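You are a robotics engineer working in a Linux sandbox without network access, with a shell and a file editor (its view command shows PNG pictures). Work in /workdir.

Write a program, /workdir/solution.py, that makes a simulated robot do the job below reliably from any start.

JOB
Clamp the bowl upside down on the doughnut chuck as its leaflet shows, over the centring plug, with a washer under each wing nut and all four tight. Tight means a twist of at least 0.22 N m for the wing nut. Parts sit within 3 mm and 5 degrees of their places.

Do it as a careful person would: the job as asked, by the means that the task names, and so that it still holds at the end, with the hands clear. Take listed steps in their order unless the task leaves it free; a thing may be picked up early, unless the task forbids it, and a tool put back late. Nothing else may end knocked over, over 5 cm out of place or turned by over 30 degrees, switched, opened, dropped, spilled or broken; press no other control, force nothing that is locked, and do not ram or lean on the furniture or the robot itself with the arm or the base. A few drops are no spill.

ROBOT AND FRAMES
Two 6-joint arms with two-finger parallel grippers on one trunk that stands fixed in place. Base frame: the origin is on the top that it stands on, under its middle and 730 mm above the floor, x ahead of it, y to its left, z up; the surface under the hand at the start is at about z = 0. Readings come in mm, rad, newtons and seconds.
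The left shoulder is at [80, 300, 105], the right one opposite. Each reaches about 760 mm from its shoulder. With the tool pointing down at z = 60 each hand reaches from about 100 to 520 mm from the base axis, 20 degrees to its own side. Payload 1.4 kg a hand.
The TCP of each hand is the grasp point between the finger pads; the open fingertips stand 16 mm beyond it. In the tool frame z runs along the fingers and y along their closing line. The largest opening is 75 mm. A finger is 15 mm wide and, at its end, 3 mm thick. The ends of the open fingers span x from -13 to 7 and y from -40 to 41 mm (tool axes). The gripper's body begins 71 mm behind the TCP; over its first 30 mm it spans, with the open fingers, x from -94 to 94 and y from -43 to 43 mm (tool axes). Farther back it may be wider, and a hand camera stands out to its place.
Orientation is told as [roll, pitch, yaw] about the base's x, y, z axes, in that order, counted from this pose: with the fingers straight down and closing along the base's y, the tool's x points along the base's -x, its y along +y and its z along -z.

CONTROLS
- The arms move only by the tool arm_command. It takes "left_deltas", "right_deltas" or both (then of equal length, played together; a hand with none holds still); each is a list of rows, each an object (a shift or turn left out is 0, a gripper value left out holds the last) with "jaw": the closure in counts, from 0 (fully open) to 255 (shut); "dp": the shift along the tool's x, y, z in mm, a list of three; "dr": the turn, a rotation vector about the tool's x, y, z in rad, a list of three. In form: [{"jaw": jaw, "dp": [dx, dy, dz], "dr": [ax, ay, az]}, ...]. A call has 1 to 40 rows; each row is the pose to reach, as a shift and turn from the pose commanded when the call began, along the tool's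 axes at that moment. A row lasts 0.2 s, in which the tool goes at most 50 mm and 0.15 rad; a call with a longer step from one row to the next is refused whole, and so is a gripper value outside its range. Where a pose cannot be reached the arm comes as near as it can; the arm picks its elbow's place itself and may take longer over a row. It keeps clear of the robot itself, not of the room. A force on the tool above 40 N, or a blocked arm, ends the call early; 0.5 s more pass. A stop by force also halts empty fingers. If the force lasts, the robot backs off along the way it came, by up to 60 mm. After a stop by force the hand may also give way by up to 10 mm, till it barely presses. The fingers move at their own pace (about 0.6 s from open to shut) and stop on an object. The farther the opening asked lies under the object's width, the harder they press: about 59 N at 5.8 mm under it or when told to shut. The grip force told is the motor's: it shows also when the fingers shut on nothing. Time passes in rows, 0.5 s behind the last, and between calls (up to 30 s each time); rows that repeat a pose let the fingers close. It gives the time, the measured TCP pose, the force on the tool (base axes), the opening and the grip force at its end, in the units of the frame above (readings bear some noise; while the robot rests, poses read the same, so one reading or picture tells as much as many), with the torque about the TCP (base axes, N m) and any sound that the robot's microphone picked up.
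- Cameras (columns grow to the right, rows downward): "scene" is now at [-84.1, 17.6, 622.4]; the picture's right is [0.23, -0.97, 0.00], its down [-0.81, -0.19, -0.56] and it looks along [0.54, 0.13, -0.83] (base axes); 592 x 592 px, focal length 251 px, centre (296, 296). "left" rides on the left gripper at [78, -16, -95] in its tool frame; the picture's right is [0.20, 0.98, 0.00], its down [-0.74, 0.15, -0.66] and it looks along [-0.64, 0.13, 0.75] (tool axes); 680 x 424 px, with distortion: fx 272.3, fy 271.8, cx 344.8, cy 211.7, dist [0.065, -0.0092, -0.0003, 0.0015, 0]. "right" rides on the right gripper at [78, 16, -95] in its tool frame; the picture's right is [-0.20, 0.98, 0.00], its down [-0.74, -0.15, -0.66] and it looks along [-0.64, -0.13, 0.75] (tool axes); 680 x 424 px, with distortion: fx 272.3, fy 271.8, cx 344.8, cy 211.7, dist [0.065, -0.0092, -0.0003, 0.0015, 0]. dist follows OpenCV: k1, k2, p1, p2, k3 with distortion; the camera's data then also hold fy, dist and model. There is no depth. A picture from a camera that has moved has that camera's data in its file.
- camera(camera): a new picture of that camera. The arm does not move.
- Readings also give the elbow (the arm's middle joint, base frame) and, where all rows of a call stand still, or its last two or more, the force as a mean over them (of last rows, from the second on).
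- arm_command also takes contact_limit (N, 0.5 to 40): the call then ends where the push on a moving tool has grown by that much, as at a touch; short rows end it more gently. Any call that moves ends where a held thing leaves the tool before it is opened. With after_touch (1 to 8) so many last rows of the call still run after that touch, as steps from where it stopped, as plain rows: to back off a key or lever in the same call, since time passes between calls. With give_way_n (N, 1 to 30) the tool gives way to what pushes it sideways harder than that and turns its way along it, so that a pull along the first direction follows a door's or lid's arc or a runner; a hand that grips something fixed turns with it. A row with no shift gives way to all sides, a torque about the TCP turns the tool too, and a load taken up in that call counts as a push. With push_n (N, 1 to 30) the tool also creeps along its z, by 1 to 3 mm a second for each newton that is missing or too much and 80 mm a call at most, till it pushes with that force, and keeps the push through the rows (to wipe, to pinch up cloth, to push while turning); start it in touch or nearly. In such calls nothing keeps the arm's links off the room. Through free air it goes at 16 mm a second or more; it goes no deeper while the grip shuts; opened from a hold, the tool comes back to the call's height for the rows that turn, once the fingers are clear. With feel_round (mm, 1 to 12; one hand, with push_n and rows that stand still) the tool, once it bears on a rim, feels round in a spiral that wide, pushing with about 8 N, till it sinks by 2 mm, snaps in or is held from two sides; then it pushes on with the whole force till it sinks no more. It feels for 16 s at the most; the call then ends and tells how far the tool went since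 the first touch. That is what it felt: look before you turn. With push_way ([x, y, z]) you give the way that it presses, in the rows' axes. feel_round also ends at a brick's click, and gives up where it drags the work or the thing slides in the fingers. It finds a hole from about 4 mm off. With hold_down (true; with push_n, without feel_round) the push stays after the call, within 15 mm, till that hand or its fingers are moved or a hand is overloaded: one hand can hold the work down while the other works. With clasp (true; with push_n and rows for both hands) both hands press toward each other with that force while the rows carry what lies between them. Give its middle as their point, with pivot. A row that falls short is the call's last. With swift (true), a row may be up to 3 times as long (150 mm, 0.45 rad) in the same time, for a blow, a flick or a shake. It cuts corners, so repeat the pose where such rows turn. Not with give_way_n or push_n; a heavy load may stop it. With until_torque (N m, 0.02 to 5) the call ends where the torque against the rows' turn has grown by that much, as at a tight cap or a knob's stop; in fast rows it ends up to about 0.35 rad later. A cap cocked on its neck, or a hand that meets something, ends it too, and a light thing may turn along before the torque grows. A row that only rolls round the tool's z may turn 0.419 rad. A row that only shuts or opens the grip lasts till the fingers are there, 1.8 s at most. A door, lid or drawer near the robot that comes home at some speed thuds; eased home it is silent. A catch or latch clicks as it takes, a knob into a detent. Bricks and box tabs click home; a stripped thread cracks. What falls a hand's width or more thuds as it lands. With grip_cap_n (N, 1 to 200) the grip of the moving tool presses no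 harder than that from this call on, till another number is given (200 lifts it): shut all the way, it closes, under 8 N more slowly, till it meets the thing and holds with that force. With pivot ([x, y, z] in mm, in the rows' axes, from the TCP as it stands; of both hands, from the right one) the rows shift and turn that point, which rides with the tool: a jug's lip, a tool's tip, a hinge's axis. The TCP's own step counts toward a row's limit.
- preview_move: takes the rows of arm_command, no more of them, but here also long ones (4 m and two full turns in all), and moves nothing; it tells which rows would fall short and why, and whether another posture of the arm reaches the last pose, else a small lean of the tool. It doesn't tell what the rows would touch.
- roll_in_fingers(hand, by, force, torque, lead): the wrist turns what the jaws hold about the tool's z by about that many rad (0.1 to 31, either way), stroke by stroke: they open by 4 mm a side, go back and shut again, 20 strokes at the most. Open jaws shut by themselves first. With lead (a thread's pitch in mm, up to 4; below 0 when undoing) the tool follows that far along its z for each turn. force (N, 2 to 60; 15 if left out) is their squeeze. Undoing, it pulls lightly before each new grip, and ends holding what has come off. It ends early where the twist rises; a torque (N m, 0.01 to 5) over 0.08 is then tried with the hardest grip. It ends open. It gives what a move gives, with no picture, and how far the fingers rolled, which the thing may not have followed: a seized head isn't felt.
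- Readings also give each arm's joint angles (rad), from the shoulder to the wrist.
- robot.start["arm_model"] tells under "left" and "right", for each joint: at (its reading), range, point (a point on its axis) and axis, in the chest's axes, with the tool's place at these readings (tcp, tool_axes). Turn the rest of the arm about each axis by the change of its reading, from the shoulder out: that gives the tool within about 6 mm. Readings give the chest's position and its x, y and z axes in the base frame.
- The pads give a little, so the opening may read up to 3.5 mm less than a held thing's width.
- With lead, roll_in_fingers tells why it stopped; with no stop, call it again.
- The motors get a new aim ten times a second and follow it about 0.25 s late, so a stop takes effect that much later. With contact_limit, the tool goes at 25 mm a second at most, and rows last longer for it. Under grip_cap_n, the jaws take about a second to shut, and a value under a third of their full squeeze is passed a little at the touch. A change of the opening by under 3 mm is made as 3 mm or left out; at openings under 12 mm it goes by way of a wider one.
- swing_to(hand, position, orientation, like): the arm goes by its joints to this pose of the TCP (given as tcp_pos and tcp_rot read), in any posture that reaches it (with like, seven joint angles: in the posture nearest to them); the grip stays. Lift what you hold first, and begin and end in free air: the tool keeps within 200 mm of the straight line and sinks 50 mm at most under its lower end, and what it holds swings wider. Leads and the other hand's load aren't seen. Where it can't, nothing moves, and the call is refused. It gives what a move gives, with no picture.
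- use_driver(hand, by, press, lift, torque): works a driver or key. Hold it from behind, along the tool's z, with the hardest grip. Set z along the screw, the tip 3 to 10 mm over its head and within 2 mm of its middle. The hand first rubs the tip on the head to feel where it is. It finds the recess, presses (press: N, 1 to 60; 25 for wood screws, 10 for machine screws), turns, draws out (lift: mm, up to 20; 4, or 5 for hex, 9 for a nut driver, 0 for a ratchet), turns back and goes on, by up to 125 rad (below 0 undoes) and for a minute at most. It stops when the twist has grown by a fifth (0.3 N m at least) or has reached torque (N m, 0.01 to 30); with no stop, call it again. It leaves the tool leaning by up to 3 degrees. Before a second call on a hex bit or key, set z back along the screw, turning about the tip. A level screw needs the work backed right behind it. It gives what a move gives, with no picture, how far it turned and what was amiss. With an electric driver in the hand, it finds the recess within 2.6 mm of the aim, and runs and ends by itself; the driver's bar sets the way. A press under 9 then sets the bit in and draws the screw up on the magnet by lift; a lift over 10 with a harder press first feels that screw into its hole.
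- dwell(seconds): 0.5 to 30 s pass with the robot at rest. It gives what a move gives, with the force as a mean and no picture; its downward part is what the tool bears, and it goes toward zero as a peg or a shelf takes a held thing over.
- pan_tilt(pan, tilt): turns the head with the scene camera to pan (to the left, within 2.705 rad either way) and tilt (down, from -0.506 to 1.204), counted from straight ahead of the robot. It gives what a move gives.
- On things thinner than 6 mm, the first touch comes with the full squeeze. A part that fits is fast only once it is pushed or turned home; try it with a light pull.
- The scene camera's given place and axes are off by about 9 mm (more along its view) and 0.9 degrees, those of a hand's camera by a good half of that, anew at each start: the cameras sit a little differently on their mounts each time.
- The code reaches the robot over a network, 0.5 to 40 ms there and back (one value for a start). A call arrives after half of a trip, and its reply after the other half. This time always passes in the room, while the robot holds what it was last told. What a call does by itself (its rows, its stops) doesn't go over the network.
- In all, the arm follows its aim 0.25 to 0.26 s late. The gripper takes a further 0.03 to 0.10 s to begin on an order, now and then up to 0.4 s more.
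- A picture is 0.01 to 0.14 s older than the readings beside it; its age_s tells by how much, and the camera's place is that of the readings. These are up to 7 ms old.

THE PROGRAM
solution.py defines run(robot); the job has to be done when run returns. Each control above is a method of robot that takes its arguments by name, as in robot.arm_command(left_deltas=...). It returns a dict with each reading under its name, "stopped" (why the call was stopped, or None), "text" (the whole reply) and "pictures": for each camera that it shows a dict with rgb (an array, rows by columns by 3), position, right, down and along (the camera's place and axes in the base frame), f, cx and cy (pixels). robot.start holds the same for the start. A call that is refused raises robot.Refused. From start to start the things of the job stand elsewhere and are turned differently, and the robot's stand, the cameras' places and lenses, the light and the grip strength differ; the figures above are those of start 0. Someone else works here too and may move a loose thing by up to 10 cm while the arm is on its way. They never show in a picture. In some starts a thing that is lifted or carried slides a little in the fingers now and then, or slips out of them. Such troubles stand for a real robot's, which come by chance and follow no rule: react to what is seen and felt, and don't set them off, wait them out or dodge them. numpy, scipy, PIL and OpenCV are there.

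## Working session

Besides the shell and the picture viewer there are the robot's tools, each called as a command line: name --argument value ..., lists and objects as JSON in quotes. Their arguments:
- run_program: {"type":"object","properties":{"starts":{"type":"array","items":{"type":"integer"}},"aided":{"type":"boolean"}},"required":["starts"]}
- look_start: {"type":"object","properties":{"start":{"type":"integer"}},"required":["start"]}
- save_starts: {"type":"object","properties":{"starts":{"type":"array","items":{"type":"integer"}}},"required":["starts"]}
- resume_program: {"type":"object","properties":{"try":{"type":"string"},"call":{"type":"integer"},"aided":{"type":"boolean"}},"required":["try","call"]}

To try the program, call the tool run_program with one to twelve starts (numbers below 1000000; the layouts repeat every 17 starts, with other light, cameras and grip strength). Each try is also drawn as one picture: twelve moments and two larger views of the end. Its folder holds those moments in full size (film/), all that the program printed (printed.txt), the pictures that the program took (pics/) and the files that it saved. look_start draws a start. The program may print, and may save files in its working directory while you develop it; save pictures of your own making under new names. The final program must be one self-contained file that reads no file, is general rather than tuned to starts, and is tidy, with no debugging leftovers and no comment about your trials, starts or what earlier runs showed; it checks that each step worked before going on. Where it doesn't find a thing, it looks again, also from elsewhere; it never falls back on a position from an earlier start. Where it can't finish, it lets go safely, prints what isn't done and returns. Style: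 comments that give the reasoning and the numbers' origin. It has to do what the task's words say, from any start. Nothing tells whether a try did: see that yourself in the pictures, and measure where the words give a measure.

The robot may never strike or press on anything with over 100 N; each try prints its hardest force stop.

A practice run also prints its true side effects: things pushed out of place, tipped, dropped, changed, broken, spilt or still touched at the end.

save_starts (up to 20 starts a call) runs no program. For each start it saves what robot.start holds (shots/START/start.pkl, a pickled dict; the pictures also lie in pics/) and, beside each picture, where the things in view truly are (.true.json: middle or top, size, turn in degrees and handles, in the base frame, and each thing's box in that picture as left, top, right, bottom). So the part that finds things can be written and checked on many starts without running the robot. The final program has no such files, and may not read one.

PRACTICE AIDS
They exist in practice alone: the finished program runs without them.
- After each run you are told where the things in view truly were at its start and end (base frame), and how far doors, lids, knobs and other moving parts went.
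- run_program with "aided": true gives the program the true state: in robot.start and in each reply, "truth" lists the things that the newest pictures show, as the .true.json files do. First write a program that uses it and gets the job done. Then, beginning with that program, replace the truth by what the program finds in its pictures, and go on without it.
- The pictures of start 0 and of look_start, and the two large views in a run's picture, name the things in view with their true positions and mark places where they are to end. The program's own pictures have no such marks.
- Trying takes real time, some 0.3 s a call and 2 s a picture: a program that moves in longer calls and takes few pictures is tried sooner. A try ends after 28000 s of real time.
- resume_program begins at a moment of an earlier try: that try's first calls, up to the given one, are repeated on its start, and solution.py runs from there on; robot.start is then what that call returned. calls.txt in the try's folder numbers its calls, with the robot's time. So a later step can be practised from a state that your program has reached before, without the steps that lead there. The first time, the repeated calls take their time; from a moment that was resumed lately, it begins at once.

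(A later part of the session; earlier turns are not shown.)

```bash
cd /workdir && cat src/a_base.py src/b_shapes.py src/c_space.py
```

```text
"""Clamp a bowl on a doughnut chuck: plug, bowl, ring, four washers, four wing nuts.

Lengths are in mm, angles in rad, forces in N; a pose is a 4x4 matrix in the robot's base frame.
"""
import collections
import contextlib
import functools
import itertools
import re

import cv2
import numpy as np
from scipy.linalg import block_diag
from scipy.ndimage import median_filter, uniform_filter
from scipy.spatial import ConvexHull
from scipy.spatial.transform import Rotation

DEG = np.pi / 180
X, Y, Z = 0, 1, 2
UP = np.array([0.0, 0.0, 1.0])


class Setback(Exception):
    """A step did not work out; it can be tried again after a fresh look."""


class Stopped(Setback):
    """The controller has ended a move early."""


# ---------------------------------------------------------------- poses

def unit(v):
    return v / np.maximum(np.linalg.norm(v, axis=-1, keepdims=True), 1e-12)


def wrap(angle, period=2 * np.pi):
    return (angle + period / 2) % period - period / 2


def rot(axis, angle):
    """Turn about a coordinate axis; an array of angles gives an array of poses."""
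    i, j = (axis + 1) % 3, (axis + 2) % 3
    T = np.zeros(np.shape(angle) + (4, 4))
    T[..., axis, axis] = T[..., 3, 3] = 1
    T[..., i, i] = T[..., j, j] = np.cos(angle)
    T[..., j, i] = np.sin(angle)
    T[..., i, j] = -T[..., j, i]
    return T


def shift(x=0.0, y=0.0, z=0.0):
    T = np.zeros(np.broadcast(x, y, z).shape + (4, 4)) + np.eye(4)
    T[..., 0, 3], T[..., 1, 3], T[..., 2, 3] = x, y, z
    return T


def nudge(step):
    """Pose of a step [shift, rotation vector]."""
    step = np.asarray(step, float)
    T = shift(step[..., 0], step[..., 1], step[..., 2])
    T[..., :3, :3] = Rotation.from_rotvec(step[..., 3:].reshape(-1, 3)).as_matrix().reshape(T[..., :3, :3].shape)
    return T


def step_of(T):
    """Inverse of nudge."""
    turn = Rotation.from_matrix(T[..., :3, :3].reshape(-1, 3, 3)).as_rotvec()
    return np.concatenate([T[..., :3, 3], turn.reshape(T[..., :3, 3].shape)], axis=-1)


def gap(A, B):
    """Shift and turn that take A to B, along the base's axes."""
    return np.r_[B[:3, 3] - A[:3, 3], Rotation.from_matrix(B[:3, :3] @ A[:3, :3].T).as_rotvec()]


def moved(T, step):
    """T after such a shift and turn."""
    out = nudge(step) @ T
    out[:3, 3] = T[:3, 3] + step[:3]
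    return out


def inv(T):
    return np.linalg.inv(T)


def place(T):
    return T[..., :3, 3]


def apply(T, points):
    return np.asarray(points, float) @ np.swapaxes(T[..., :3, :3], -1, -2) + T[..., None, :3, 3]


def heading(v):
    return np.arctan2(v[..., 1], v[..., 0])


def tilt_of(T):
    return np.arccos(np.clip(T[..., 2, 2], -1, 1))


def level(T):
    """The upright pose with the same place and heading."""
    return shift(*place(T)) @ rot(Z, heading(T[:3, X]))


def between(A, B, count):
    """Poses on the straight way from A (left out) to B."""
    step = step_of(inv(A) @ B)
    return A @ nudge(np.linspace(0, 1, count + 1)[1:, None] * step)


def pointing(yaw, lean=0.0, side=0.0):
    """Tool axes: fingers down, then leaning outward along the yaw, and sideways."""
    return rot(Z, yaw) @ rot(Y, -np.asarray(lean)) @ rot(X, side) @ rot(Y, np.pi)


# ---------------------------------------------------------------- kinematics

# Link offsets, joint axes and ranges as robot.start["arm_model"] gives them, with all six
# angles counted the same way on both arms.
LINKS = [((0, 0, 0), Z), ((20, 0, 0), Y), ((0, 0, 264), Y), ((-60, 0, 245), Y), ((0, 0, 74), X), ((0, 0, 0), Z)]
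FLANGE_TO_TCP = shift(44, 0, 166.3)
SHOULDER = {"left": shift(60, 300, 105), "right": shift(60, -300, 105)}
UPPER_ARM, FOREARM, ELBOW_BEND = 264.0, np.hypot(60, 245), np.arctan2(60, 245)
# The first joint is kept to the half in front; the elbow is kept off the stretched arm.
LOWEST = np.array([-2.5, -1.536, ELBOW_BEND + 0.12, -1.536, -1.536, -2.059])
HIGHEST = np.array([2.5, 2.059, 3.054, 1.536, 1.536, 2.059])


def frames(side, q):
    """Poses of the six links and, last, of the TCP; q may be an array of postures."""
    T, out = SHOULDER[side], []
    for j, (offset, axis) in enumerate(LINKS):
        T = T @ shift(*offset) @ rot(axis, q[..., j])
        out.append(T)
    return np.stack(out + [T @ FLANGE_TO_TCP], axis=-3)


def forward(side, q):
    return frames(side, q)[..., 6, :, :]


def inverse(side, T):
    """Joint angles for tool poses, elbow up; NaN beyond reach."""
    W = inv(SHOULDER[side]) @ T @ inv(FLANGE_TO_TCP)
    q0 = heading(place(W))
    W = rot(Z, -q0) @ W
    pitch = np.arctan2(W[..., 0, 2], W[..., 2, 2]) % (2 * np.pi)
    q4 = -np.arcsin(np.clip(W[..., 1, 2], -1, 1))
    q5 = np.arctan2(W[..., 1, 0], W[..., 1, 1])
    r = W[..., 0, 3] - 20 - 74 * np.sin(pitch)
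    z = W[..., 2, 3] - 74 * np.cos(pitch)
    cosine = (r * r + z * z - UPPER_ARM ** 2 - FOREARM ** 2) / (2 * UPPER_ARM * FOREARM)
    bend = np.arccos(np.where(np.abs(cosine) <= 1, cosine, np.nan))
    q1 = np.arctan2(r, z) - np.arctan2(FOREARM * np.sin(bend), UPPER_ARM + FOREARM * np.cos(bend))
    q2 = bend + ELBOW_BEND
    return np.stack([q0, q1, q2, pitch - q1 - q2, q4, q5], axis=-1)


def joint_axes(F):
    return np.stack([F[..., j, :3, axis] for j, (_, axis) in enumerate(LINKS)], axis=-2)


def jacobian(side, q, point=(0, 0, 0)):
    """Motion [shift, turn] of a point that rides with the tool, per joint."""
    F = frames(side, q)
    axes = joint_axes(F)
    return np.vstack([np.cross(axes, apply(F[6], [point]) - place(F[:6])).T, axes.T])


def room_left(q):
    """How far the nearest joint is from its end; negative beyond reach."""
    return np.nan_to_num(np.minimum(q - LOWEST, HIGHEST - q).min(axis=-1), nan=-1.0)


# Rough link masses (kg) with their link and centre. They only shape the sag; its size is fitted.
MASSES = [(1.2, 1, (0, 0, 132)), (1.0, 2, (-30, 0, 122)), (0.4, 3, (0, 0, 37)), (0.35, 4, (0, 0, 15)),
          (0.7, 5, (4, 0, 76))]


def weight_torque(side, q):
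    """What the arm's own weight asks of each joint, in N m."""
    F = frames(side, q)
    axes, torque = joint_axes(F), np.zeros(np.shape(q))
    for mass, link, centre in MASSES:
        lever = apply(F[..., link, :, :], [centre]) - place(F[..., :link + 1, :, :])
        torque[..., :link + 1] += (axes[..., :link + 1, :] * np.cross(lever, -9.81e-3 * mass * UP)).sum(-1)
    return torque


# ---------------------------------------------------------------- shapes

def loft(sections):
    """Corners and triangles of a skin over polygons that run anticlockwise; the last joins the first."""
    count, sides = np.shape(sections)[:2]
    here, onward = np.arange(sides), (np.arange(sides) + 1) % sides
    faces = []
    for k in range(count):
        low, high = k * sides, (k + 1) % count * sides
        faces += [np.c_[low + here, low + onward, high + onward], np.c_[low + here, high + onward, high + here]]
    return np.reshape(sections, (-1, 3)), np.vstack(faces)


def capped(sections):
    sections = np.array(sections, float)
    bottom, top = [0.999 * end.mean(0) + 0.001 * end for end in sections[[0, -1]]]
    return loft([bottom, *sections, top])


def lathe(profile, sides, at=(0, 0, 0)):
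    """A body of revolution; profile is a closed loop of (radius, height)."""
    angle = np.arange(sides) * 2 * np.pi / sides
    grow = 1 + (np.pi / sides) ** 2 / 3  # makes the polygon as wide as the circle on average
    circle = grow * np.c_[np.cos(angle), np.sin(angle), 0 * angle]
    return loft([max(r, 0.01) * circle + z * UP + at for r, z in profile])


def rod(radius, bottom, top, sides, at=(0, 0, 0)):
    return lathe([(0, bottom), (radius, bottom), (radius, top), (0, top)], sides, at)


def hull(points):
    points = np.array(points, float)
    wrapped = ConvexHull(points)
    faces = wrapped.simplices.copy()
    a, b, c = points[faces].swapaxes(0, 1)
    inward = (np.cross(b - a, c - a) * wrapped.equations[:, :3]).sum(1) < 0
    faces[inward] = faces[inward, ::-1]
    return points, faces


def brick(low, high):
    return hull(list(itertools.product(*zip(low, high))))


class Shape:
    """A triangle mesh that tells which edges a camera sees of it, and what it hides."""

    def __init__(self, *parts, crease=0.7, glossy=False):
        self.glossy = glossy
        starts = np.cumsum([0] + [len(corners) for corners, _ in parts])
        self.corners = np.vstack([corners for corners, _ in parts])
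        faces = np.vstack([faces + start for (_, faces), start in zip(parts, starts)])
        self.triangles = self.corners[faces]
        a, b, c = self.triangles.swapaxes(0, 1)
        self.normals = unit(np.cross(b - a, c - a))
        # Each edge occurs twice, once in each of its two triangles.
        edges = np.sort(faces[:, [0, 1, 1, 2, 2, 0]].reshape(-1, 2), axis=1)
        order = np.lexsort(edges.T)
        self.edges, self.sides = edges[order[::2]], (order // 3).reshape(-1, 2)
        self.sharp = self.normals[self.sides].prod(axis=1).sum(axis=1) < crease
        self.middle = (self.corners.min(0) + self.corners.max(0)) / 2
        self.radius = np.linalg.norm(self.corners - self.middle, axis=1).max()

    def facing(self, eye):
        return ((eye - self.triangles[:, 0]) * self.normals).sum(1) > 0

    def visible_edges(self, eye, up):
        """The ends of the silhouette's edges and of the creases in front, their apparent length, their weight."""
        facing = self.facing(eye)
        front = facing[self.sides]
        rim = front[:, 0] != front[:, 1]
        shown = rim | (self.sharp & front[:, 0])
        a, b = unit(self.corners[self.edges[shown]] - eye).swapaxes(0, 1)
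        length = np.linalg.norm(a - b, axis=1)
        # A crease often does not show. Nor does the far edge of a strip only a few pixels wide.
        rays = unit(self.triangles[self.sides[shown]] - eye)
        breadth = (np.abs(np.linalg.det(rays)) * front[shown]).max(1) / (length + 1e-9)
        weight = np.where(rim[shown], 1.0, 0.6)
        if self.glossy:
            # Bare metal is bright where it mirrors the ceiling, and looks like the bench where it mirrors that.
            sight = unit(self.middle - eye)
            mirrored = sight @ up - 2 * (self.normals @ sight) * (self.normals @ up)
            bright = (facing * np.clip((mirrored - 0.25) / 0.4, 0, 1))[self.sides[shown]]
            weight = np.maximum(0.2 * weight, np.abs(bright[:, 0] - bright[:, 1]))
        broad = np.clip(breadth / (0.007 if self.glossy else 0.018), 0.3, 1) ** 2
        return self.edges[shown], length, weight * np.where(self.sharp[shown], broad, 1)

    def outline(self, eye, up, count):
        """About count points on the visible edges: place, direction and weight."""
        edges, length, weight = self.visible_edges(eye, up)
        a, b = self.corners[edges].swapaxes(0, 1)
        ends = np.cumsum(length)
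        spots = (np.arange(count) + 0.5) * ends[-1] / count
        k = np.searchsorted(ends, spots)
        points = b[k] + (a[k] - b[k]) * ((ends[k] - spots) / length[k])[:, None]
        seen = ~self.hides(eye, points)
        return points[seen], unit(b - a)[k[seen]], weight[k[seen]]

    def hides(self, eye, points):
        """Which points lie more than 1.5 mm behind this shape, seen from eye."""
        rays = points - eye
        hidden = np.zeros(len(points), bool)
        near = np.flatnonzero(np.linalg.norm(np.cross(unit(rays), self.middle - eye), axis=1) < self.radius)
        if near.size:
            front = self.facing(eye)
            a, b, c = (self.triangles[front] - eye).swapaxes(0, 1)
            inside = np.logical_and.reduce([rays[near] @ np.cross(u, v).T < 0 for u, v in ((a, b), (b, c), (c, a))])
            i, j = np.nonzero(inside)
            i, normals = near[i], self.normals[front][j]
            share = (normals * a[j]).sum(1) / (normals * rays[i]).sum(1)
            hidden[i[(1 - share) * np.linalg.norm(rays[i], axis=1) > 1.5]] = True
        return hidden


# ---------------------------------------------------------------- room to move

def crate(low, high, T=np.eye(4), bore=None):
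    """An obstacle: the box between two corners in the frame T or, given a bore, the upright tube in that box."""
    low, high = np.array(low, float), np.array(high, float)
    return inv(T @ shift(*(low + high) / 2)), (high - low) / 2, bore


def drum(radius, bottom, top, T=np.eye(4), bore=0.0):
    return crate((-radius, -radius, bottom), (radius, radius, top), T, bore)


def distance_to(obstacles, points):
    """Distance from each point to the nearest obstacle, negative inside."""
    nearest = np.full(points.shape[:-1], 1e3, np.float32)
    points = np.moveaxis(points, -1, 0).astype(np.float32)
    for to_local, half, bore in obstacles:
        x, y, z = np.tensordot(to_local[:3, :3].astype(np.float32), points, 1)
        x, y, z = x + float(to_local[0, 3]), y + float(to_local[1, 3]), z + float(to_local[2, 3])
        if bore is None:
            out = [np.abs(x) - float(half[0]), np.abs(y) - float(half[1])]
        else:
            radius = np.sqrt(x * x + y * y)
            out = [np.maximum(radius - float(half[0]), (bore or -1e3) - radius)]
        out.append(np.abs(z) - float(half[2]))
        inside = np.minimum(np.maximum.reduce(out), 0)
        np.minimum(nearest, np.sqrt(sum(np.maximum(o, 0) ** 2 for o in out)) + inside, out=nearest)
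    return nearest


def beads(start, end, radius):
    """Overlapping balls [x, y, z, radius] along a line."""
    count = int(np.linalg.norm(np.subtract(end, start)) / max(1.2 * radius, 3.5)) + 2
    return np.c_[np.linspace(start, end, count), np.full(count, radius)]


# The hand as the cameras show it, in the tool's frame. A finger is a wedge: its straight edge
# faces the camera, its sloping edge runs back to the gripper's body, and it thickens on the way.
TIP = 16.3
FINGER_EDGE = 5.0
FINGER_SLOPE = [(-62, -94), (-46, -88), (-41, -66), (-31, -51), (-13, -33), (TIP, -5)]
FINGER_THICKNESS = [(-55, 26), (-51, 21), (0, 6), (TIP, 3)]
CAMERA_PLACE = {"left": (78, -16, -95), "right": (78, 16, -95)}


def finger_balls():
    rows = []
    for z in (TIP - 1.6, 11, 6, 0, -8, -18, -30, -43, -56):
        r = np.interp(z, *np.transpose(FINGER_THICKNESS)) / 2
        rows.append(beads((FINGER_EDGE - r, r, z), (np.interp(z, *np.transpose(FINGER_SLOPE)) + r, r, z), r))
    return np.vstack(rows)


FINGER_BALLS = finger_balls()
LINK_BALLS = {1: beads((0, 0, 140), (0, 0, 264), 48), 2: beads((-60, 0, 20), (-60, 0, 245), 42),
              3: np.vstack([beads((0, 0, 37), (0, 0, 74), 42), beads((-60, 0, 30), (-75, 0, 74), 36), [(-40, 0, 74, 36)]])}


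@functools.cache
def hand_balls(side):
    """With the fingers shut; their balls come first."""
    camera = np.add(CAMERA_PLACE[side], (6, 0, -7))
    body = [beads((x, -46, -74), (x, 46, -74), 15) for x in (-80, -56, -32, -8)]
    return np.vstack([FINGER_BALLS, FINGER_BALLS * [1, -1, 1, 1], *body, beads((-44, 0, -105), (-44, 0, -140), 33),
                      beads((0, 0, -110), camera, 13), [[*camera, 20]]])


def arm_balls(side, F, opening, load=None):
    """Centres and radii of the balls that fill an arm, its hand and what it holds."""
    tool = hand_balls(side) if load is None else np.vstack([hand_balls(side), load])
    groups = {**LINK_BALLS, 6: tool}
    centres = [apply(F[..., link, :, :], balls[:, :3]) for link, balls in groups.items()]
    apart = np.multiply.outer(opening, np.repeat([0.5, -0.5], len(FINGER_BALLS)))
    centres[-1][..., :apart.shape[-1], :] += apart[..., None] * F[..., 6, None, :3, Y]
    return np.concatenate(centres, axis=-2), np.concatenate([balls[:, 3] for balls in groups.values()])


# The controller keeps a coarse hand off the same arm's base plate and upper arm. These balls ride with a
# finger; they and the measures below were fitted to where preview_move falls short, and hold within 5 mm.
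GUARDS = np.array([(1, 1, 4, 8), (-29, -8, -34, 26), (1, 9, -36, 11), (-6, 14, -66, 16), (-65, -9, -70, 39)], float)


def own_clearance(side, q, opening):
    F = frames(side, q)
    balls = np.vstack([GUARDS, GUARDS * [1, -1, 1, 1], (-46, 0, -131, 32), (81, 1.1 * CAMERA_PLACE[side][Y], -113, 17)])
    apart = np.multiply.outer(opening, np.repeat([0.5, -0.5, 0], [len(GUARDS), len(GUARDS), 2]))
    centres = apply(F[..., 6, :, :], balls[:, :3]) + apart[..., None] * F[..., 6, None, :3, Y]
    plate, upper = centres - place(SHOULDER[side]) - (2, 0, -63), apply(inv(F[..., 1, :, :]), centres)
    plate[..., Y] -= np.clip(plate[..., Y], -71, 71)
    upper[..., Z] -= np.clip(upper[..., Z], 0, UPPER_ARM)
    room = np.minimum(np.linalg.norm(plate, axis=-1) - 42, np.linalg.norm(upper, axis=-1) - 48) - balls[:, 3]
    # With the wrist over the first joint's axis, the controller could swing that joint either way.
    return np.minimum(room.min(axis=-1), (inv(F[..., 0, :, :]) @ F[..., 4, :, :])[..., X, 3] - 35)


def connect(start, goal, free, rng):
    """Corners of a way through joint space: direct if it is free, else by two random trees."""
    def reach(a, b):
        way = np.linspace(a, b, int(np.abs(b - a).max() / 0.04) + 2)
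        ok = free(way)
        return way[-1] if ok.all() else way[max(np.argmin(ok) - 2, 0)]

    def linked(a, b):
        return np.allclose(reach(a, b), b)

    if linked(start, goal):
        return [start, goal]
    trees = [[[start]], [[goal]]]
    for attempt in range(400):
        # Drawing the upper arm back lifts the hand, so the samples lean that way.
        target = start + rng.random() * (goal - start) + rng.normal(0, 0.15 + attempt / 300, 6) - [0, 0.25, 0.1, 0, 0, 0]
        target = np.clip(target, LOWEST + 0.1, HIGHEST - 0.1)
        ends = []
        for tree in (trees if attempt % 2 else trees[::-1]):
            branch = min(tree, key=lambda b: np.linalg.norm(b[-1] - target))
            ends.append(reach(branch[-1], target))
            tree.append(branch + [ends[-1]])
            target = ends[-1]
        if np.allclose(*ends):
            corners, way = trees[0][-1] + trees[1][-1][-2::-1], [start]
            at = 0
            while at < len(corners) - 1:
                at = next((k for k in range(len(corners) - 1, at + 1, -1) if linked(corners[at], corners[k])), at + 1)
                way.append(corners[at])
            return way
    raise Setback("no free way for the arm")
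```

```bash
cd /workdir && cat src/d_arm.py src/e_parts.py
```

```text
# ---------------------------------------------------------------- the arms

# The servos act like springs (N m per rad: torque read over distance from the command), and a
# joint comes to rest about DRAG short of its command, and by DRAG_PER_LOAD more for each N m that it bears.
STIFFNESS = np.array([80.0, 80, 80, 10, 10, 10])
DRAG = np.array([3.2, 2.3, 2.5, 5, 6, 6]) * 1e-3
DRAG_PER_LOAD = np.array([0, 1, 1, 2.5, 0, 0]) * 1e-3
OPEN = 75.0
DOWNWARD = np.diag([-1.0, 1, -1])  # the tool's axes from which its orientation is counted

# What is fitted anew for each arm: joint offsets, sag per N m of weight, the first joint's backlash,
# the seat of the arm and that of its camera. Guesses and spreads are those of calibrations by camera.
OFFSETS, SAG, SLACK, SEAT, MOUNT = slice(0, 6), slice(6, 10), 10, slice(11, 17), slice(17, 23)
ARM_GUESS = np.r_[0, 0.007, 0, 0, 0, 0, 5e-4, 6e-4, 0.009, 0.016, -0.002, 0, 0, 0, 0, -0.0145, 0, np.zeros(6)]
ARM_SPREAD = np.r_[0.008, 0.008, 0.01, 0.04, 0.03, 0.045, 4e-4, 4e-4, 0.004, 0.004, 0.001,
                   3, 3, 3, 0.005, 0.006, 1e-5, 4, 3.5, 6, 0.007, 0.007, 0.007]
# The hand is read within millimetres even where the wrist is degrees off, so the seat makes up for
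# what the wrist's offsets do to the TCP in a common posture.
WRIST_LEVERS = jacobian("left", np.array([0, 0.44, 1.33, 1.37, 0, 0]))[:3] * [0, 0, 0, 1, 1, 1]


def joint_errors(side, errors, q, slack):
    """True joint angles less the read ones."""
    out = errors[..., OFFSETS] + np.zeros(np.shape(q))
    out[..., 1:5] += errors[..., SAG] * weight_torque(side, q)[..., 1:5]
    out[..., 0] += errors[..., SLACK] * slack
    return out


def seat(side, errors):
    step = errors[..., SEAT].copy()
    step[..., :3] -= errors[..., OFFSETS] @ WRIST_LEVERS.T
    return SHOULDER[side] @ nudge(step) @ inv(SHOULDER[side])


def true_tool(side, errors, q, slack):
    return seat(side, errors) @ forward(side, q + joint_errors(side, errors, q, slack))


class Arm:
    """One arm: its readings, its fitted errors, and moves in true coordinates."""

    def __init__(self, robot, side):
        self.robot, self.side, self.other = robot, side, None
        self.errors = ARM_GUESS.copy()
        self.slack = 0.0          # which side of its backlash the first joint lies on, -1 to 1
        self.opening = OPEN       # as last asked for
        self.held = None          # the kind of thing in the fingers ...
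        self.hold = None          # ... its pose in the tool's frame ...
        self.held_width = 0.0     # ... and what the fingers read on it
        self.unlucky = []         # postures in which the present step has met a setback
        self.read(robot.start)
        self.aim = self.q.copy()  # the posture last commanded
        self.mount = inv(forward(side, self.q)) @ camera_pose(robot.start["pictures"][side])

    def read(self, reply):
        """Take in a reply. Angles read in steps of 0.1 degree, the TCP finer, so they are merged."""
        side = self.side
        a = np.array(reply[side + "_joint angles"], float)
        mirror = -1 if side == "left" else 1
        q = np.array([mirror * a[0], a[1], a[3], a[4], mirror * (a[5] - np.pi / 2), mirror * a[6]])
        told = shift(*reply[side + "_tcp_pos"])
        told[:3, :3] = Rotation.from_euler("xyz", reply[side + "_tcp_rot"]).as_matrix() @ DOWNWARD
        weight = 1 / np.repeat([0.1, 6e-4], 3)
        J = jacobian(side, q) * weight[:, None]
        self.q = q + np.linalg.solve(J.T @ J + np.eye(6) / 8e-4 ** 2, J.T @ (gap(forward(side, q), told) * weight))
        self.width = reply[side + "_gripper_width"]
        self.squeeze = reply[side + "_finger_force"]
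        self.twist = reply[side + "_moment"][Z]

    @property
    def pose(self):
        return true_tool(self.side, self.errors, self.q, self.slack)

    def posture(self, T):
        """The readings at which the tool is truly at T."""
        q = inverse(self.side, inv(seat(self.side, self.errors)) @ T)
        return q - joint_errors(self.side, self.errors, q, 0)

    def links(self, q):
        return seat(self.side, self.errors) @ frames(self.side, q + joint_errors(self.side, self.errors, q, 0))

    def drag(self, q):
        return DRAG + DRAG_PER_LOAD * np.abs(weight_torque(self.side, q))

    def strain(self, q, force=(0, 0, 0), point=(0, 0, 0), torque=(0, 0, 0)):
        """How far the command must lead to carry the load and to exert a force and torque."""
        need = jacobian(self.side, q, point).T @ np.r_[np.multiply(force, 1e-3), torque]
        if self.held is not None:
            need += jacobian(self.side, q, place(self.hold))[Z] * 9.81e-3 * GRIPS[self.held].mass
        return need / STIFFNESS

    def exerted(self, point=(0, 0, 0)):
        """Force at a point of the tool, and torque about the upright, that explain the joints' lag."""
        lag, drag = self.aim - self.q - self.strain(self.q), self.drag(self.q)
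        J = jacobian(self.side, self.q, point)[[0, 1, 2, 5]].T * [1e-3, 1e-3, 1e-3, 1]
        return np.linalg.lstsq(J / (STIFFNESS * drag)[:, None], lag / drag, rcond=None)[0]

    def play(self, postures, opening=None, pace=1.0, **options):
        """Command postures one after the other, in as many rows and calls as the limits ask for."""
        rows, at = [], self.aim
        for q in np.clip(postures, LOWEST + 0.005, HIGHEST - 0.005):
            for count in itertools.count(1):
                way = np.linspace(at, q, count + 1)
                T = forward(self.side, way)
                steps = np.linalg.norm(step_of(inv(T[:-1]) @ T[1:]).reshape(-1, 2, 3), axis=2)
                if (steps < np.multiply(pace, (46, 0.14))).all():
                    break
            rows.extend(way[1:])
            at = q
        for first in range(0, len(rows), 40):
            part = np.array(rows[first:first + 40])
            steps = step_of(inv(forward(self.side, self.aim)) @ forward(self.side, part))
            deltas = [{"dp": s[:3].tolist(), "dr": s[3:].tolist()} for s in steps]
            if opening is not None:
                deltas[0]["jaw"] = int(round(255 * (1 - opening / OPEN)))
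                self.opening = opening
            before = self.q
            reply = self.robot.arm_command(**{self.side + "_deltas": deltas}, **options)
            self.read(reply)
            self.aim = part[-1]
            trail = self.q[0] - np.r_[before[0], part[:, 0]]
            far = trail[np.abs(trail) > 0.015]
            self.slack = np.sign(far[-1]) if far.size else np.clip(self.slack + trail[0] / 0.002, -1, 1)
            short = "out of reach" in reply["text"]
            if reply["stopped"]:
                # A stop sets the command of both arms to where they are.
                self.other.read(reply)
                self.aim, self.other.aim = self.q.copy(), self.other.q.copy()
            elif short:
                short = np.linalg.norm(place(forward(self.side, self.aim) - forward(self.side, self.q))) > 20
                self.rest()
            # A knock on a held thing can pass for its loss; the fingers tell whether it is still there.
            alarm = re.search(r"row (\d+).*left the tool", reply["stopped"] or "")
            if alarm and (self.held is None or abs(self.width - self.held_width) < 1):
                return self.play(np.reshape(rows[first + int(alarm[1]):], (-1, 6)), pace=pace, **options)
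            if reply["stopped"] or short:
                raise Stopped(f"the {self.side} arm stopped short ({reply['stopped'] or 'out of reach'})")

    def rest(self):
        """Command the posture that the arm has. Rows count from the last command, so that must be known."""
        T, q, mirror = forward(self.side, self.q), self.q, -1 if self.side == "left" else 1
        self.aim = q.copy()
        with contextlib.suppress(self.robot.Refused):
            self.read(self.robot.swing_to(
                hand=self.side, position=place(T).tolist(),
                orientation=Rotation.from_matrix(T[:3, :3] @ DOWNWARD).as_euler("xyz").tolist(),
                like=[mirror * q[0], q[1], 0, q[2], q[3], mirror * q[4] + np.pi / 2, mirror * q[5]]))

    def follow(self, postures, force=(0, 0, 0), point=(0, 0, 0), **options):
        """Go through postures, leading each joint by its drag, its load and a force (or one for each posture)."""
        postures = np.atleast_2d(postures)
        if np.isnan(postures).any():
            raise Setback(f"out of the {self.side} arm's reach")
        aims, at = [], self.q
        for q, push in zip(postures, np.broadcast_to(force, (len(postures), 3))):
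            aims.append(q + self.drag(q) * np.clip((q - at) / 0.004, -1, 1) + self.strain(q, push, point))
            at = q
        self.play(aims, **options)

    def glide(self, T, stride=10.0, **options):
        """Go straight to T, so many mm a row."""
        step = step_of(inv(self.pose) @ T)
        count = int(max(np.linalg.norm(step[:3]) / stride, np.linalg.norm(step[3:]) / 0.12)) + 1
        self.follow(self.posture(between(self.pose, T, count)), **options)

    def settle(self, T, point=(0, 0, 0), within=0.6, height=1.2, angle=0.015, tries=12):
        """Bring a point of the tool to its place in T, in free air. Returns the miss in mm.

        The joints stick and then slip by about 5 mrad, so small corrections cannot be shared out
        among all six. Each try moves only the set of joints that promises the smallest miss.
        """
        weight = 1 / np.array([within, within, height, angle, angle, angle])
        extra = np.zeros(6)
        for attempt in range(tries + 1):
            q = self.q
            miss = gap(self.pose @ shift(*point), T @ shift(*point)) * weight
            if attempt == tries or (np.linalg.norm(miss[:3]) < 1 and np.linalg.norm(miss[3:]) < 1.5):
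                return np.linalg.norm(miss[:2]) * within
            J, options = jacobian(self.side, q, point) * weight[:, None], []
            for chosen in list(itertools.product((False, True), repeat=6))[1:]:
                move = np.linalg.lstsq(J * chosen, miss, rcond=None)[0]
                move = np.sign(move) * np.maximum(np.abs(move), 0.0035) * chosen
                options.append((np.sum((miss - J @ move) ** 2) + np.sum((0.0015 * J * chosen) ** 2), move))
            move = min(options, key=lambda o: o[0])[1]
            extra = np.where(move * extra > 0, extra, 0)
            self.play([q + move + 0.8 * self.drag(q) * np.sign(move) + extra + self.strain(q)])
            extra = np.where(np.abs(self.q - q) > 0.002, 0, extra + 0.002 * np.sign(move))

    def shut(self, force):
        """Close on what is between the fingers; a capped grip takes about a second."""
        self.play([self.aim] * 6, opening=0, grip_cap_n=force)
        return self.width

    def open(self, opening):
        """Open the fingers; a wrist that is wound up is eased first, or it would spring."""
        self.held = None
        if np.abs(self.aim - self.q).max() > 0.03:
            self.play([self.q])
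        self.play([self.aim] * 2, opening=opening)


# ---------------------------------------------------------------- the things of the job

FLAT = (0.3, 0.004)  # spread of height and tilt for what lies flat on the top


class Kind:
    """What a thing looks like and how much room it takes, in its own frame (z up from its foot)."""

    def __init__(self, name, shape, solids=(), turns=0, rests=(np.eye(4),), give=FLAT, tint=None):
        self.name, self.shape, self.solids = name, shape, solids
        self.turns = turns  # how often it looks the same in a full turn; 0 for a round thing
        self.rests = rests  # the poses in which it is found ...
        self.give = give    # ... and their spread in height and tilt
        self.tint = tint    # weights of L, a and b, and the least that it differs from the bench by them
        self.small = shape.radius < 30

    def spread(self, across, turn):
        """Of a pose at rest whose place and heading are known that well."""
        return np.array([across, across, self.give[0], self.give[1], self.give[1], turn if self.turns else 1e-3])

    def headings(self, step):
        """Turns about the upright that give each look once, so many rad apart."""
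        return rot(Z, np.arange(0, 2 * np.pi / self.turns - 1e-6, step) if self.turns else np.zeros(1))


WOOD, METAL = ((0, 0, 1), 12), ((0, -1, 0), -8)  # yellower than the bench; hardly redder
# All measures were taken from pictures of the hand cameras.
CHUCK_TOP, STUD_TOP, RING_SEAT, RING_THICKNESS, WASHER_THICKNESS = 48.0, 104.5, 80.0, 12.0, 2.0
STUDS = [(80 * np.cos(a), 80 * np.sin(a), 0) for a in np.arange(45, 360, 90) * DEG]  # in order round the chuck
PEGS = [(x, -24, 0) for x in (-84, -28, 28, 84)]
PEG_SHOULDER = 18.0
WING = [(7.6, 1.5), (12, 3.1), (16.8, 8.1), (18.4, 11.5), (19.4, 15.1), (17.9, 18.6), (14.1, 19.6), (10, 16.6), (6.4, 10)]
WING_TIP = 15.0  # height of the nut's widest place
PITCH = 1.25     # M8


CHUCK = Kind("chuck",
             Shape(rod(94.8, 30.3, CHUCK_TOP, 48), rod(4.6, CHUCK_TOP, 58.3, 12),
                   *[lathe([(0, CHUCK_TOP), (3.8, CHUCK_TOP), (3.8, STUD_TOP - 0.7), (3.1, STUD_TOP), (0, STUD_TOP)], 12, at)
                     for at in STUDS]),
             [drum(95, 0, CHUCK_TOP)] + [drum(4, 0, STUD_TOP, T=shift(*at)) for at in STUDS], turns=4, tint=WOOD)
PLUG = Kind("plug", Shape(lathe([(0, 0), (54.3, 0), (54.3, 3.5), (51.4, 8.5), (15.8, 6.5), (15.8, 23), (0, 23)], 36), crease=0.9),
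            [drum(53.5, 0, 8), drum(15.5, 0, 25)], tint=((1, 0, 1), 15))
BOWL = Kind("bowl", Shape(lathe([(0, 0), (61.5, 0), (60.5, 10), (57.5, 20), (52.2, 29), (44.5, 37), (32.5, 43), (22.6, 44),
                                 (24.5, 56), (0, 56)], 36)),
            [drum(61.5, 0, 18), drum(56, 0, 29), drum(48, 0, 37), drum(38, 0, 43), drum(24.5, 0, 56)],
            tint=((0, 1, 0), 12))
# The ring's holes and its cork lining count only as lines on its top.
RING = Kind("ring", Shape(lathe([(47, 0), (95, 0), (95, 12), (47, 12)], 48), lathe([(44.4, 4), (47, 4), (47, 12), (44, 12)], 32),
                          *[rod(4.5, 11, 12.02, 12, at) for at in STUDS]),
            [drum(95, 0, RING_THICKNESS, bore=44.5)], turns=4, rests=[shift(z=8)], give=(7, 0.09), tint=WOOD)
WASHER = Kind("washer", Shape(lathe([(4.5, 0), (12, 0), (12, 2), (4.5, 2)], 24)), [drum(12, 0, 2)], tint=METAL)
NUT = Kind("wing nut", Shape(lathe([(4.5, 0), (8, 0), (6.4, 10.2), (4.5, 10.2)], 16),
                             *[capped([[(way * x, way * y, z) for x, z in WING] for y in (1.3, -1.3)]) for way in (1, -1)], glossy=True),
           [drum(8, 0, 10), crate((-19.3, -1.3, 4), (19.3, 1.3, 19.5))], turns=2,
           rests=[shift(z=z) @ rot(X, tilt * DEG) @ shift(z=-10)  # lying, leaning on an edge, standing
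                  for z, tilt in ((6.3, 96), (6.3, -96), (13, 122), (13, -122), (10, 0))],
           give=(3, 0.2), tint=METAL)
BOARD = Kind("peg board", Shape(brick((-110, -46, 0), (110, 46, 7)),
                                *[lathe([(0, 7), (5.3, 7), (5.3, 18), (3, 18), (3, 22), (0, 22)], 12, at) for at in PEGS]),
             [crate((-110, -46, 0), (110, 46, 7))] + [drum(5.3, 0, 22, T=shift(*at)) for at in PEGS], turns=1, tint=WOOD)
REST = Kind("ring rest", Shape(brick((-85, -41, 0), (85, -29, 15)), brick((-85, 29, 0), (85, 41, 15)), brick((-6, -29, 0), (6, 29, 4))),
            [crate((-85, -41, 0), (85, 41, 16))], turns=2, tint=((-1, 0, 0), 3))
# The leaflet leans back from its lower edge, its print toward -y; every other panel gives the lines between them.
SHEET = shift(0, -96, 0) @ rot(X, 61 * DEG)
PRINT = [brick((-210, 0, -1), (210, 303, 0))] + [brick((x, y, 0), (x + 100, y + 132, 0.1))
                                                 for x, y in ((-200, 10), (-100, 142), (0, 10), (100, 142))]
LEAFLET = Kind("leaflet", Shape(*[(apply(SHEET, corners), faces) for corners, faces in PRINT]),
               [crate((-210, 0, -110), (210, 303, 0), SHEET)], turns=1)
# Sections of a finger: z, near and far edge along x, and the thickness at each.
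FINGER = [(-62, 5.3, -65, 27, 8), (-51, 5.3, -54.3, 24.4, 7), (-10.8, 5.3, -28.6, 7.4, 4), (16.8, 5.3, -7.4, 2.4, 2.4)]


def finger_pair(width, grow=0.0, sections=FINGER):
    inner = width / 2 + 0.7 - grow
    one = np.array([[(far - grow, inner, z + grow), (near + grow, inner, z + grow), (near + grow, inner + a + 2 * grow, z + grow),
                     (far - grow, inner + b + 2 * grow, z + grow)] for z, near, far, a, b in sections])
    return capped(one), capped(one[:, ::-1] * [1, -1, 1])


def fingers(width):
    return Kind("fingers", Shape(*finger_pair(width), crease=-1), turns=1)


PALM = brick((-94, -66, -100), (6, 66, -48))


def hand_shape(width):
    """All of the hand that stands in its camera's way, with half a millimetre for blur."""
    return Shape(*finger_pair(width, 0.5), PALM)


def pinch(leans, depth):
    """Tool poses that close along y on the origin, with the fingers' lowest corner so deep below it."""
    leans = np.asarray(leans) * DEG
    along = np.clip(leans / 0.5, -1, 1) * FINGER_EDGE  # the point of the fingers' end that lies under the origin
    lowest = (FINGER_EDGE - np.abs(along)) * np.abs(np.sin(leans))
    return shift(z=lowest - depth) @ pointing(0, leans) @ shift(-along, 0, -TIP)


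class Grip:
    """How a kind is held. A family of grasps is (tool poses in the thing's frame, the width that the fingers read, cost)."""

    def __init__(self, families, spare, squeeze, mass):
        self.grasps = np.vstack([poses for poses, _, _ in families])
        self.widths, self.costs = np.vstack([np.tile(rest, (len(poses), 1)) for poses, *rest in families]).T
        self.openings, self.opening = self.widths + spare, self.widths[0] + spare
        self.squeeze, self.mass = squeeze, mass


# At a little over 50 degrees the camera meets the bench, so the steps are finer there.
LEANS = np.r_[np.arange(-27.5, 41, 7.5), 46, 50.5, 56, np.arange(62.5, 86, 7.5)]
QUARTER = rot(Z, np.pi / 2)
SPAN, BOSS = 37.8, 13.0  # what the fingers read across a nut's wings and across its boss
FROM_ABOVE = shift(z=WING_TIP) @ QUARTER @ pinch(LEANS, 11)
GRIPS = {
    PLUG: Grip([(shift(z=18) @ pinch(LEANS, 7.5), 31, 0)], spare=21, squeeze=40, mass=0.06),   # by its knob
    BOWL: Grip([(shift(z=52) @ pinch(LEANS, 6.5), 47.5, 0)], spare=20, squeeze=45, mass=0.1),  # by its foot
    # By its wall, between two holes and either way round. Fingers that reached deeper would meet the bowl.
    RING: Grip([(rot(Z, a * DEG) @ shift(0, 69.7, 9) @ rot(Z, way) @ pinch(LEANS, 4.5), 49.8, 0)
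                for a in (-22, -11, 0, 11, 22) for way in (0, np.pi)], spare=18, squeeze=55, mass=0.17),
    # By its rim: deep in the fingers where there is room below it, with the very tips on a bare top.
    WASHER: Grip([(shift(z=1) @ pinch(LEANS, depth), 22.9, cost) for depth, cost in ((5.5, 0), (1.5, 3))],
                 spare=13, squeeze=50, mass=0.006),
    # Standing or lying by the tips of its wings; lying also along its boss, to get it out of a corner.
    NUT: Grip([(FROM_ABOVE, SPAN, 0)]
              + [(shift(z=WING_TIP) @ rot(X, tilt * DEG) @ QUARTER @ pinch(np.arange(-35, 46, 8), 5.5), SPAN, 0) for tilt in (96, -96)]
              + [(shift(z=6) @ rot(X, tilt * DEG) @ pinch((-35, -25, -10, 10, 30, 45), 5), BOSS, 2) for tilt in (90, -90)],
              spare=15, squeeze=25, mass=0.012)}
```

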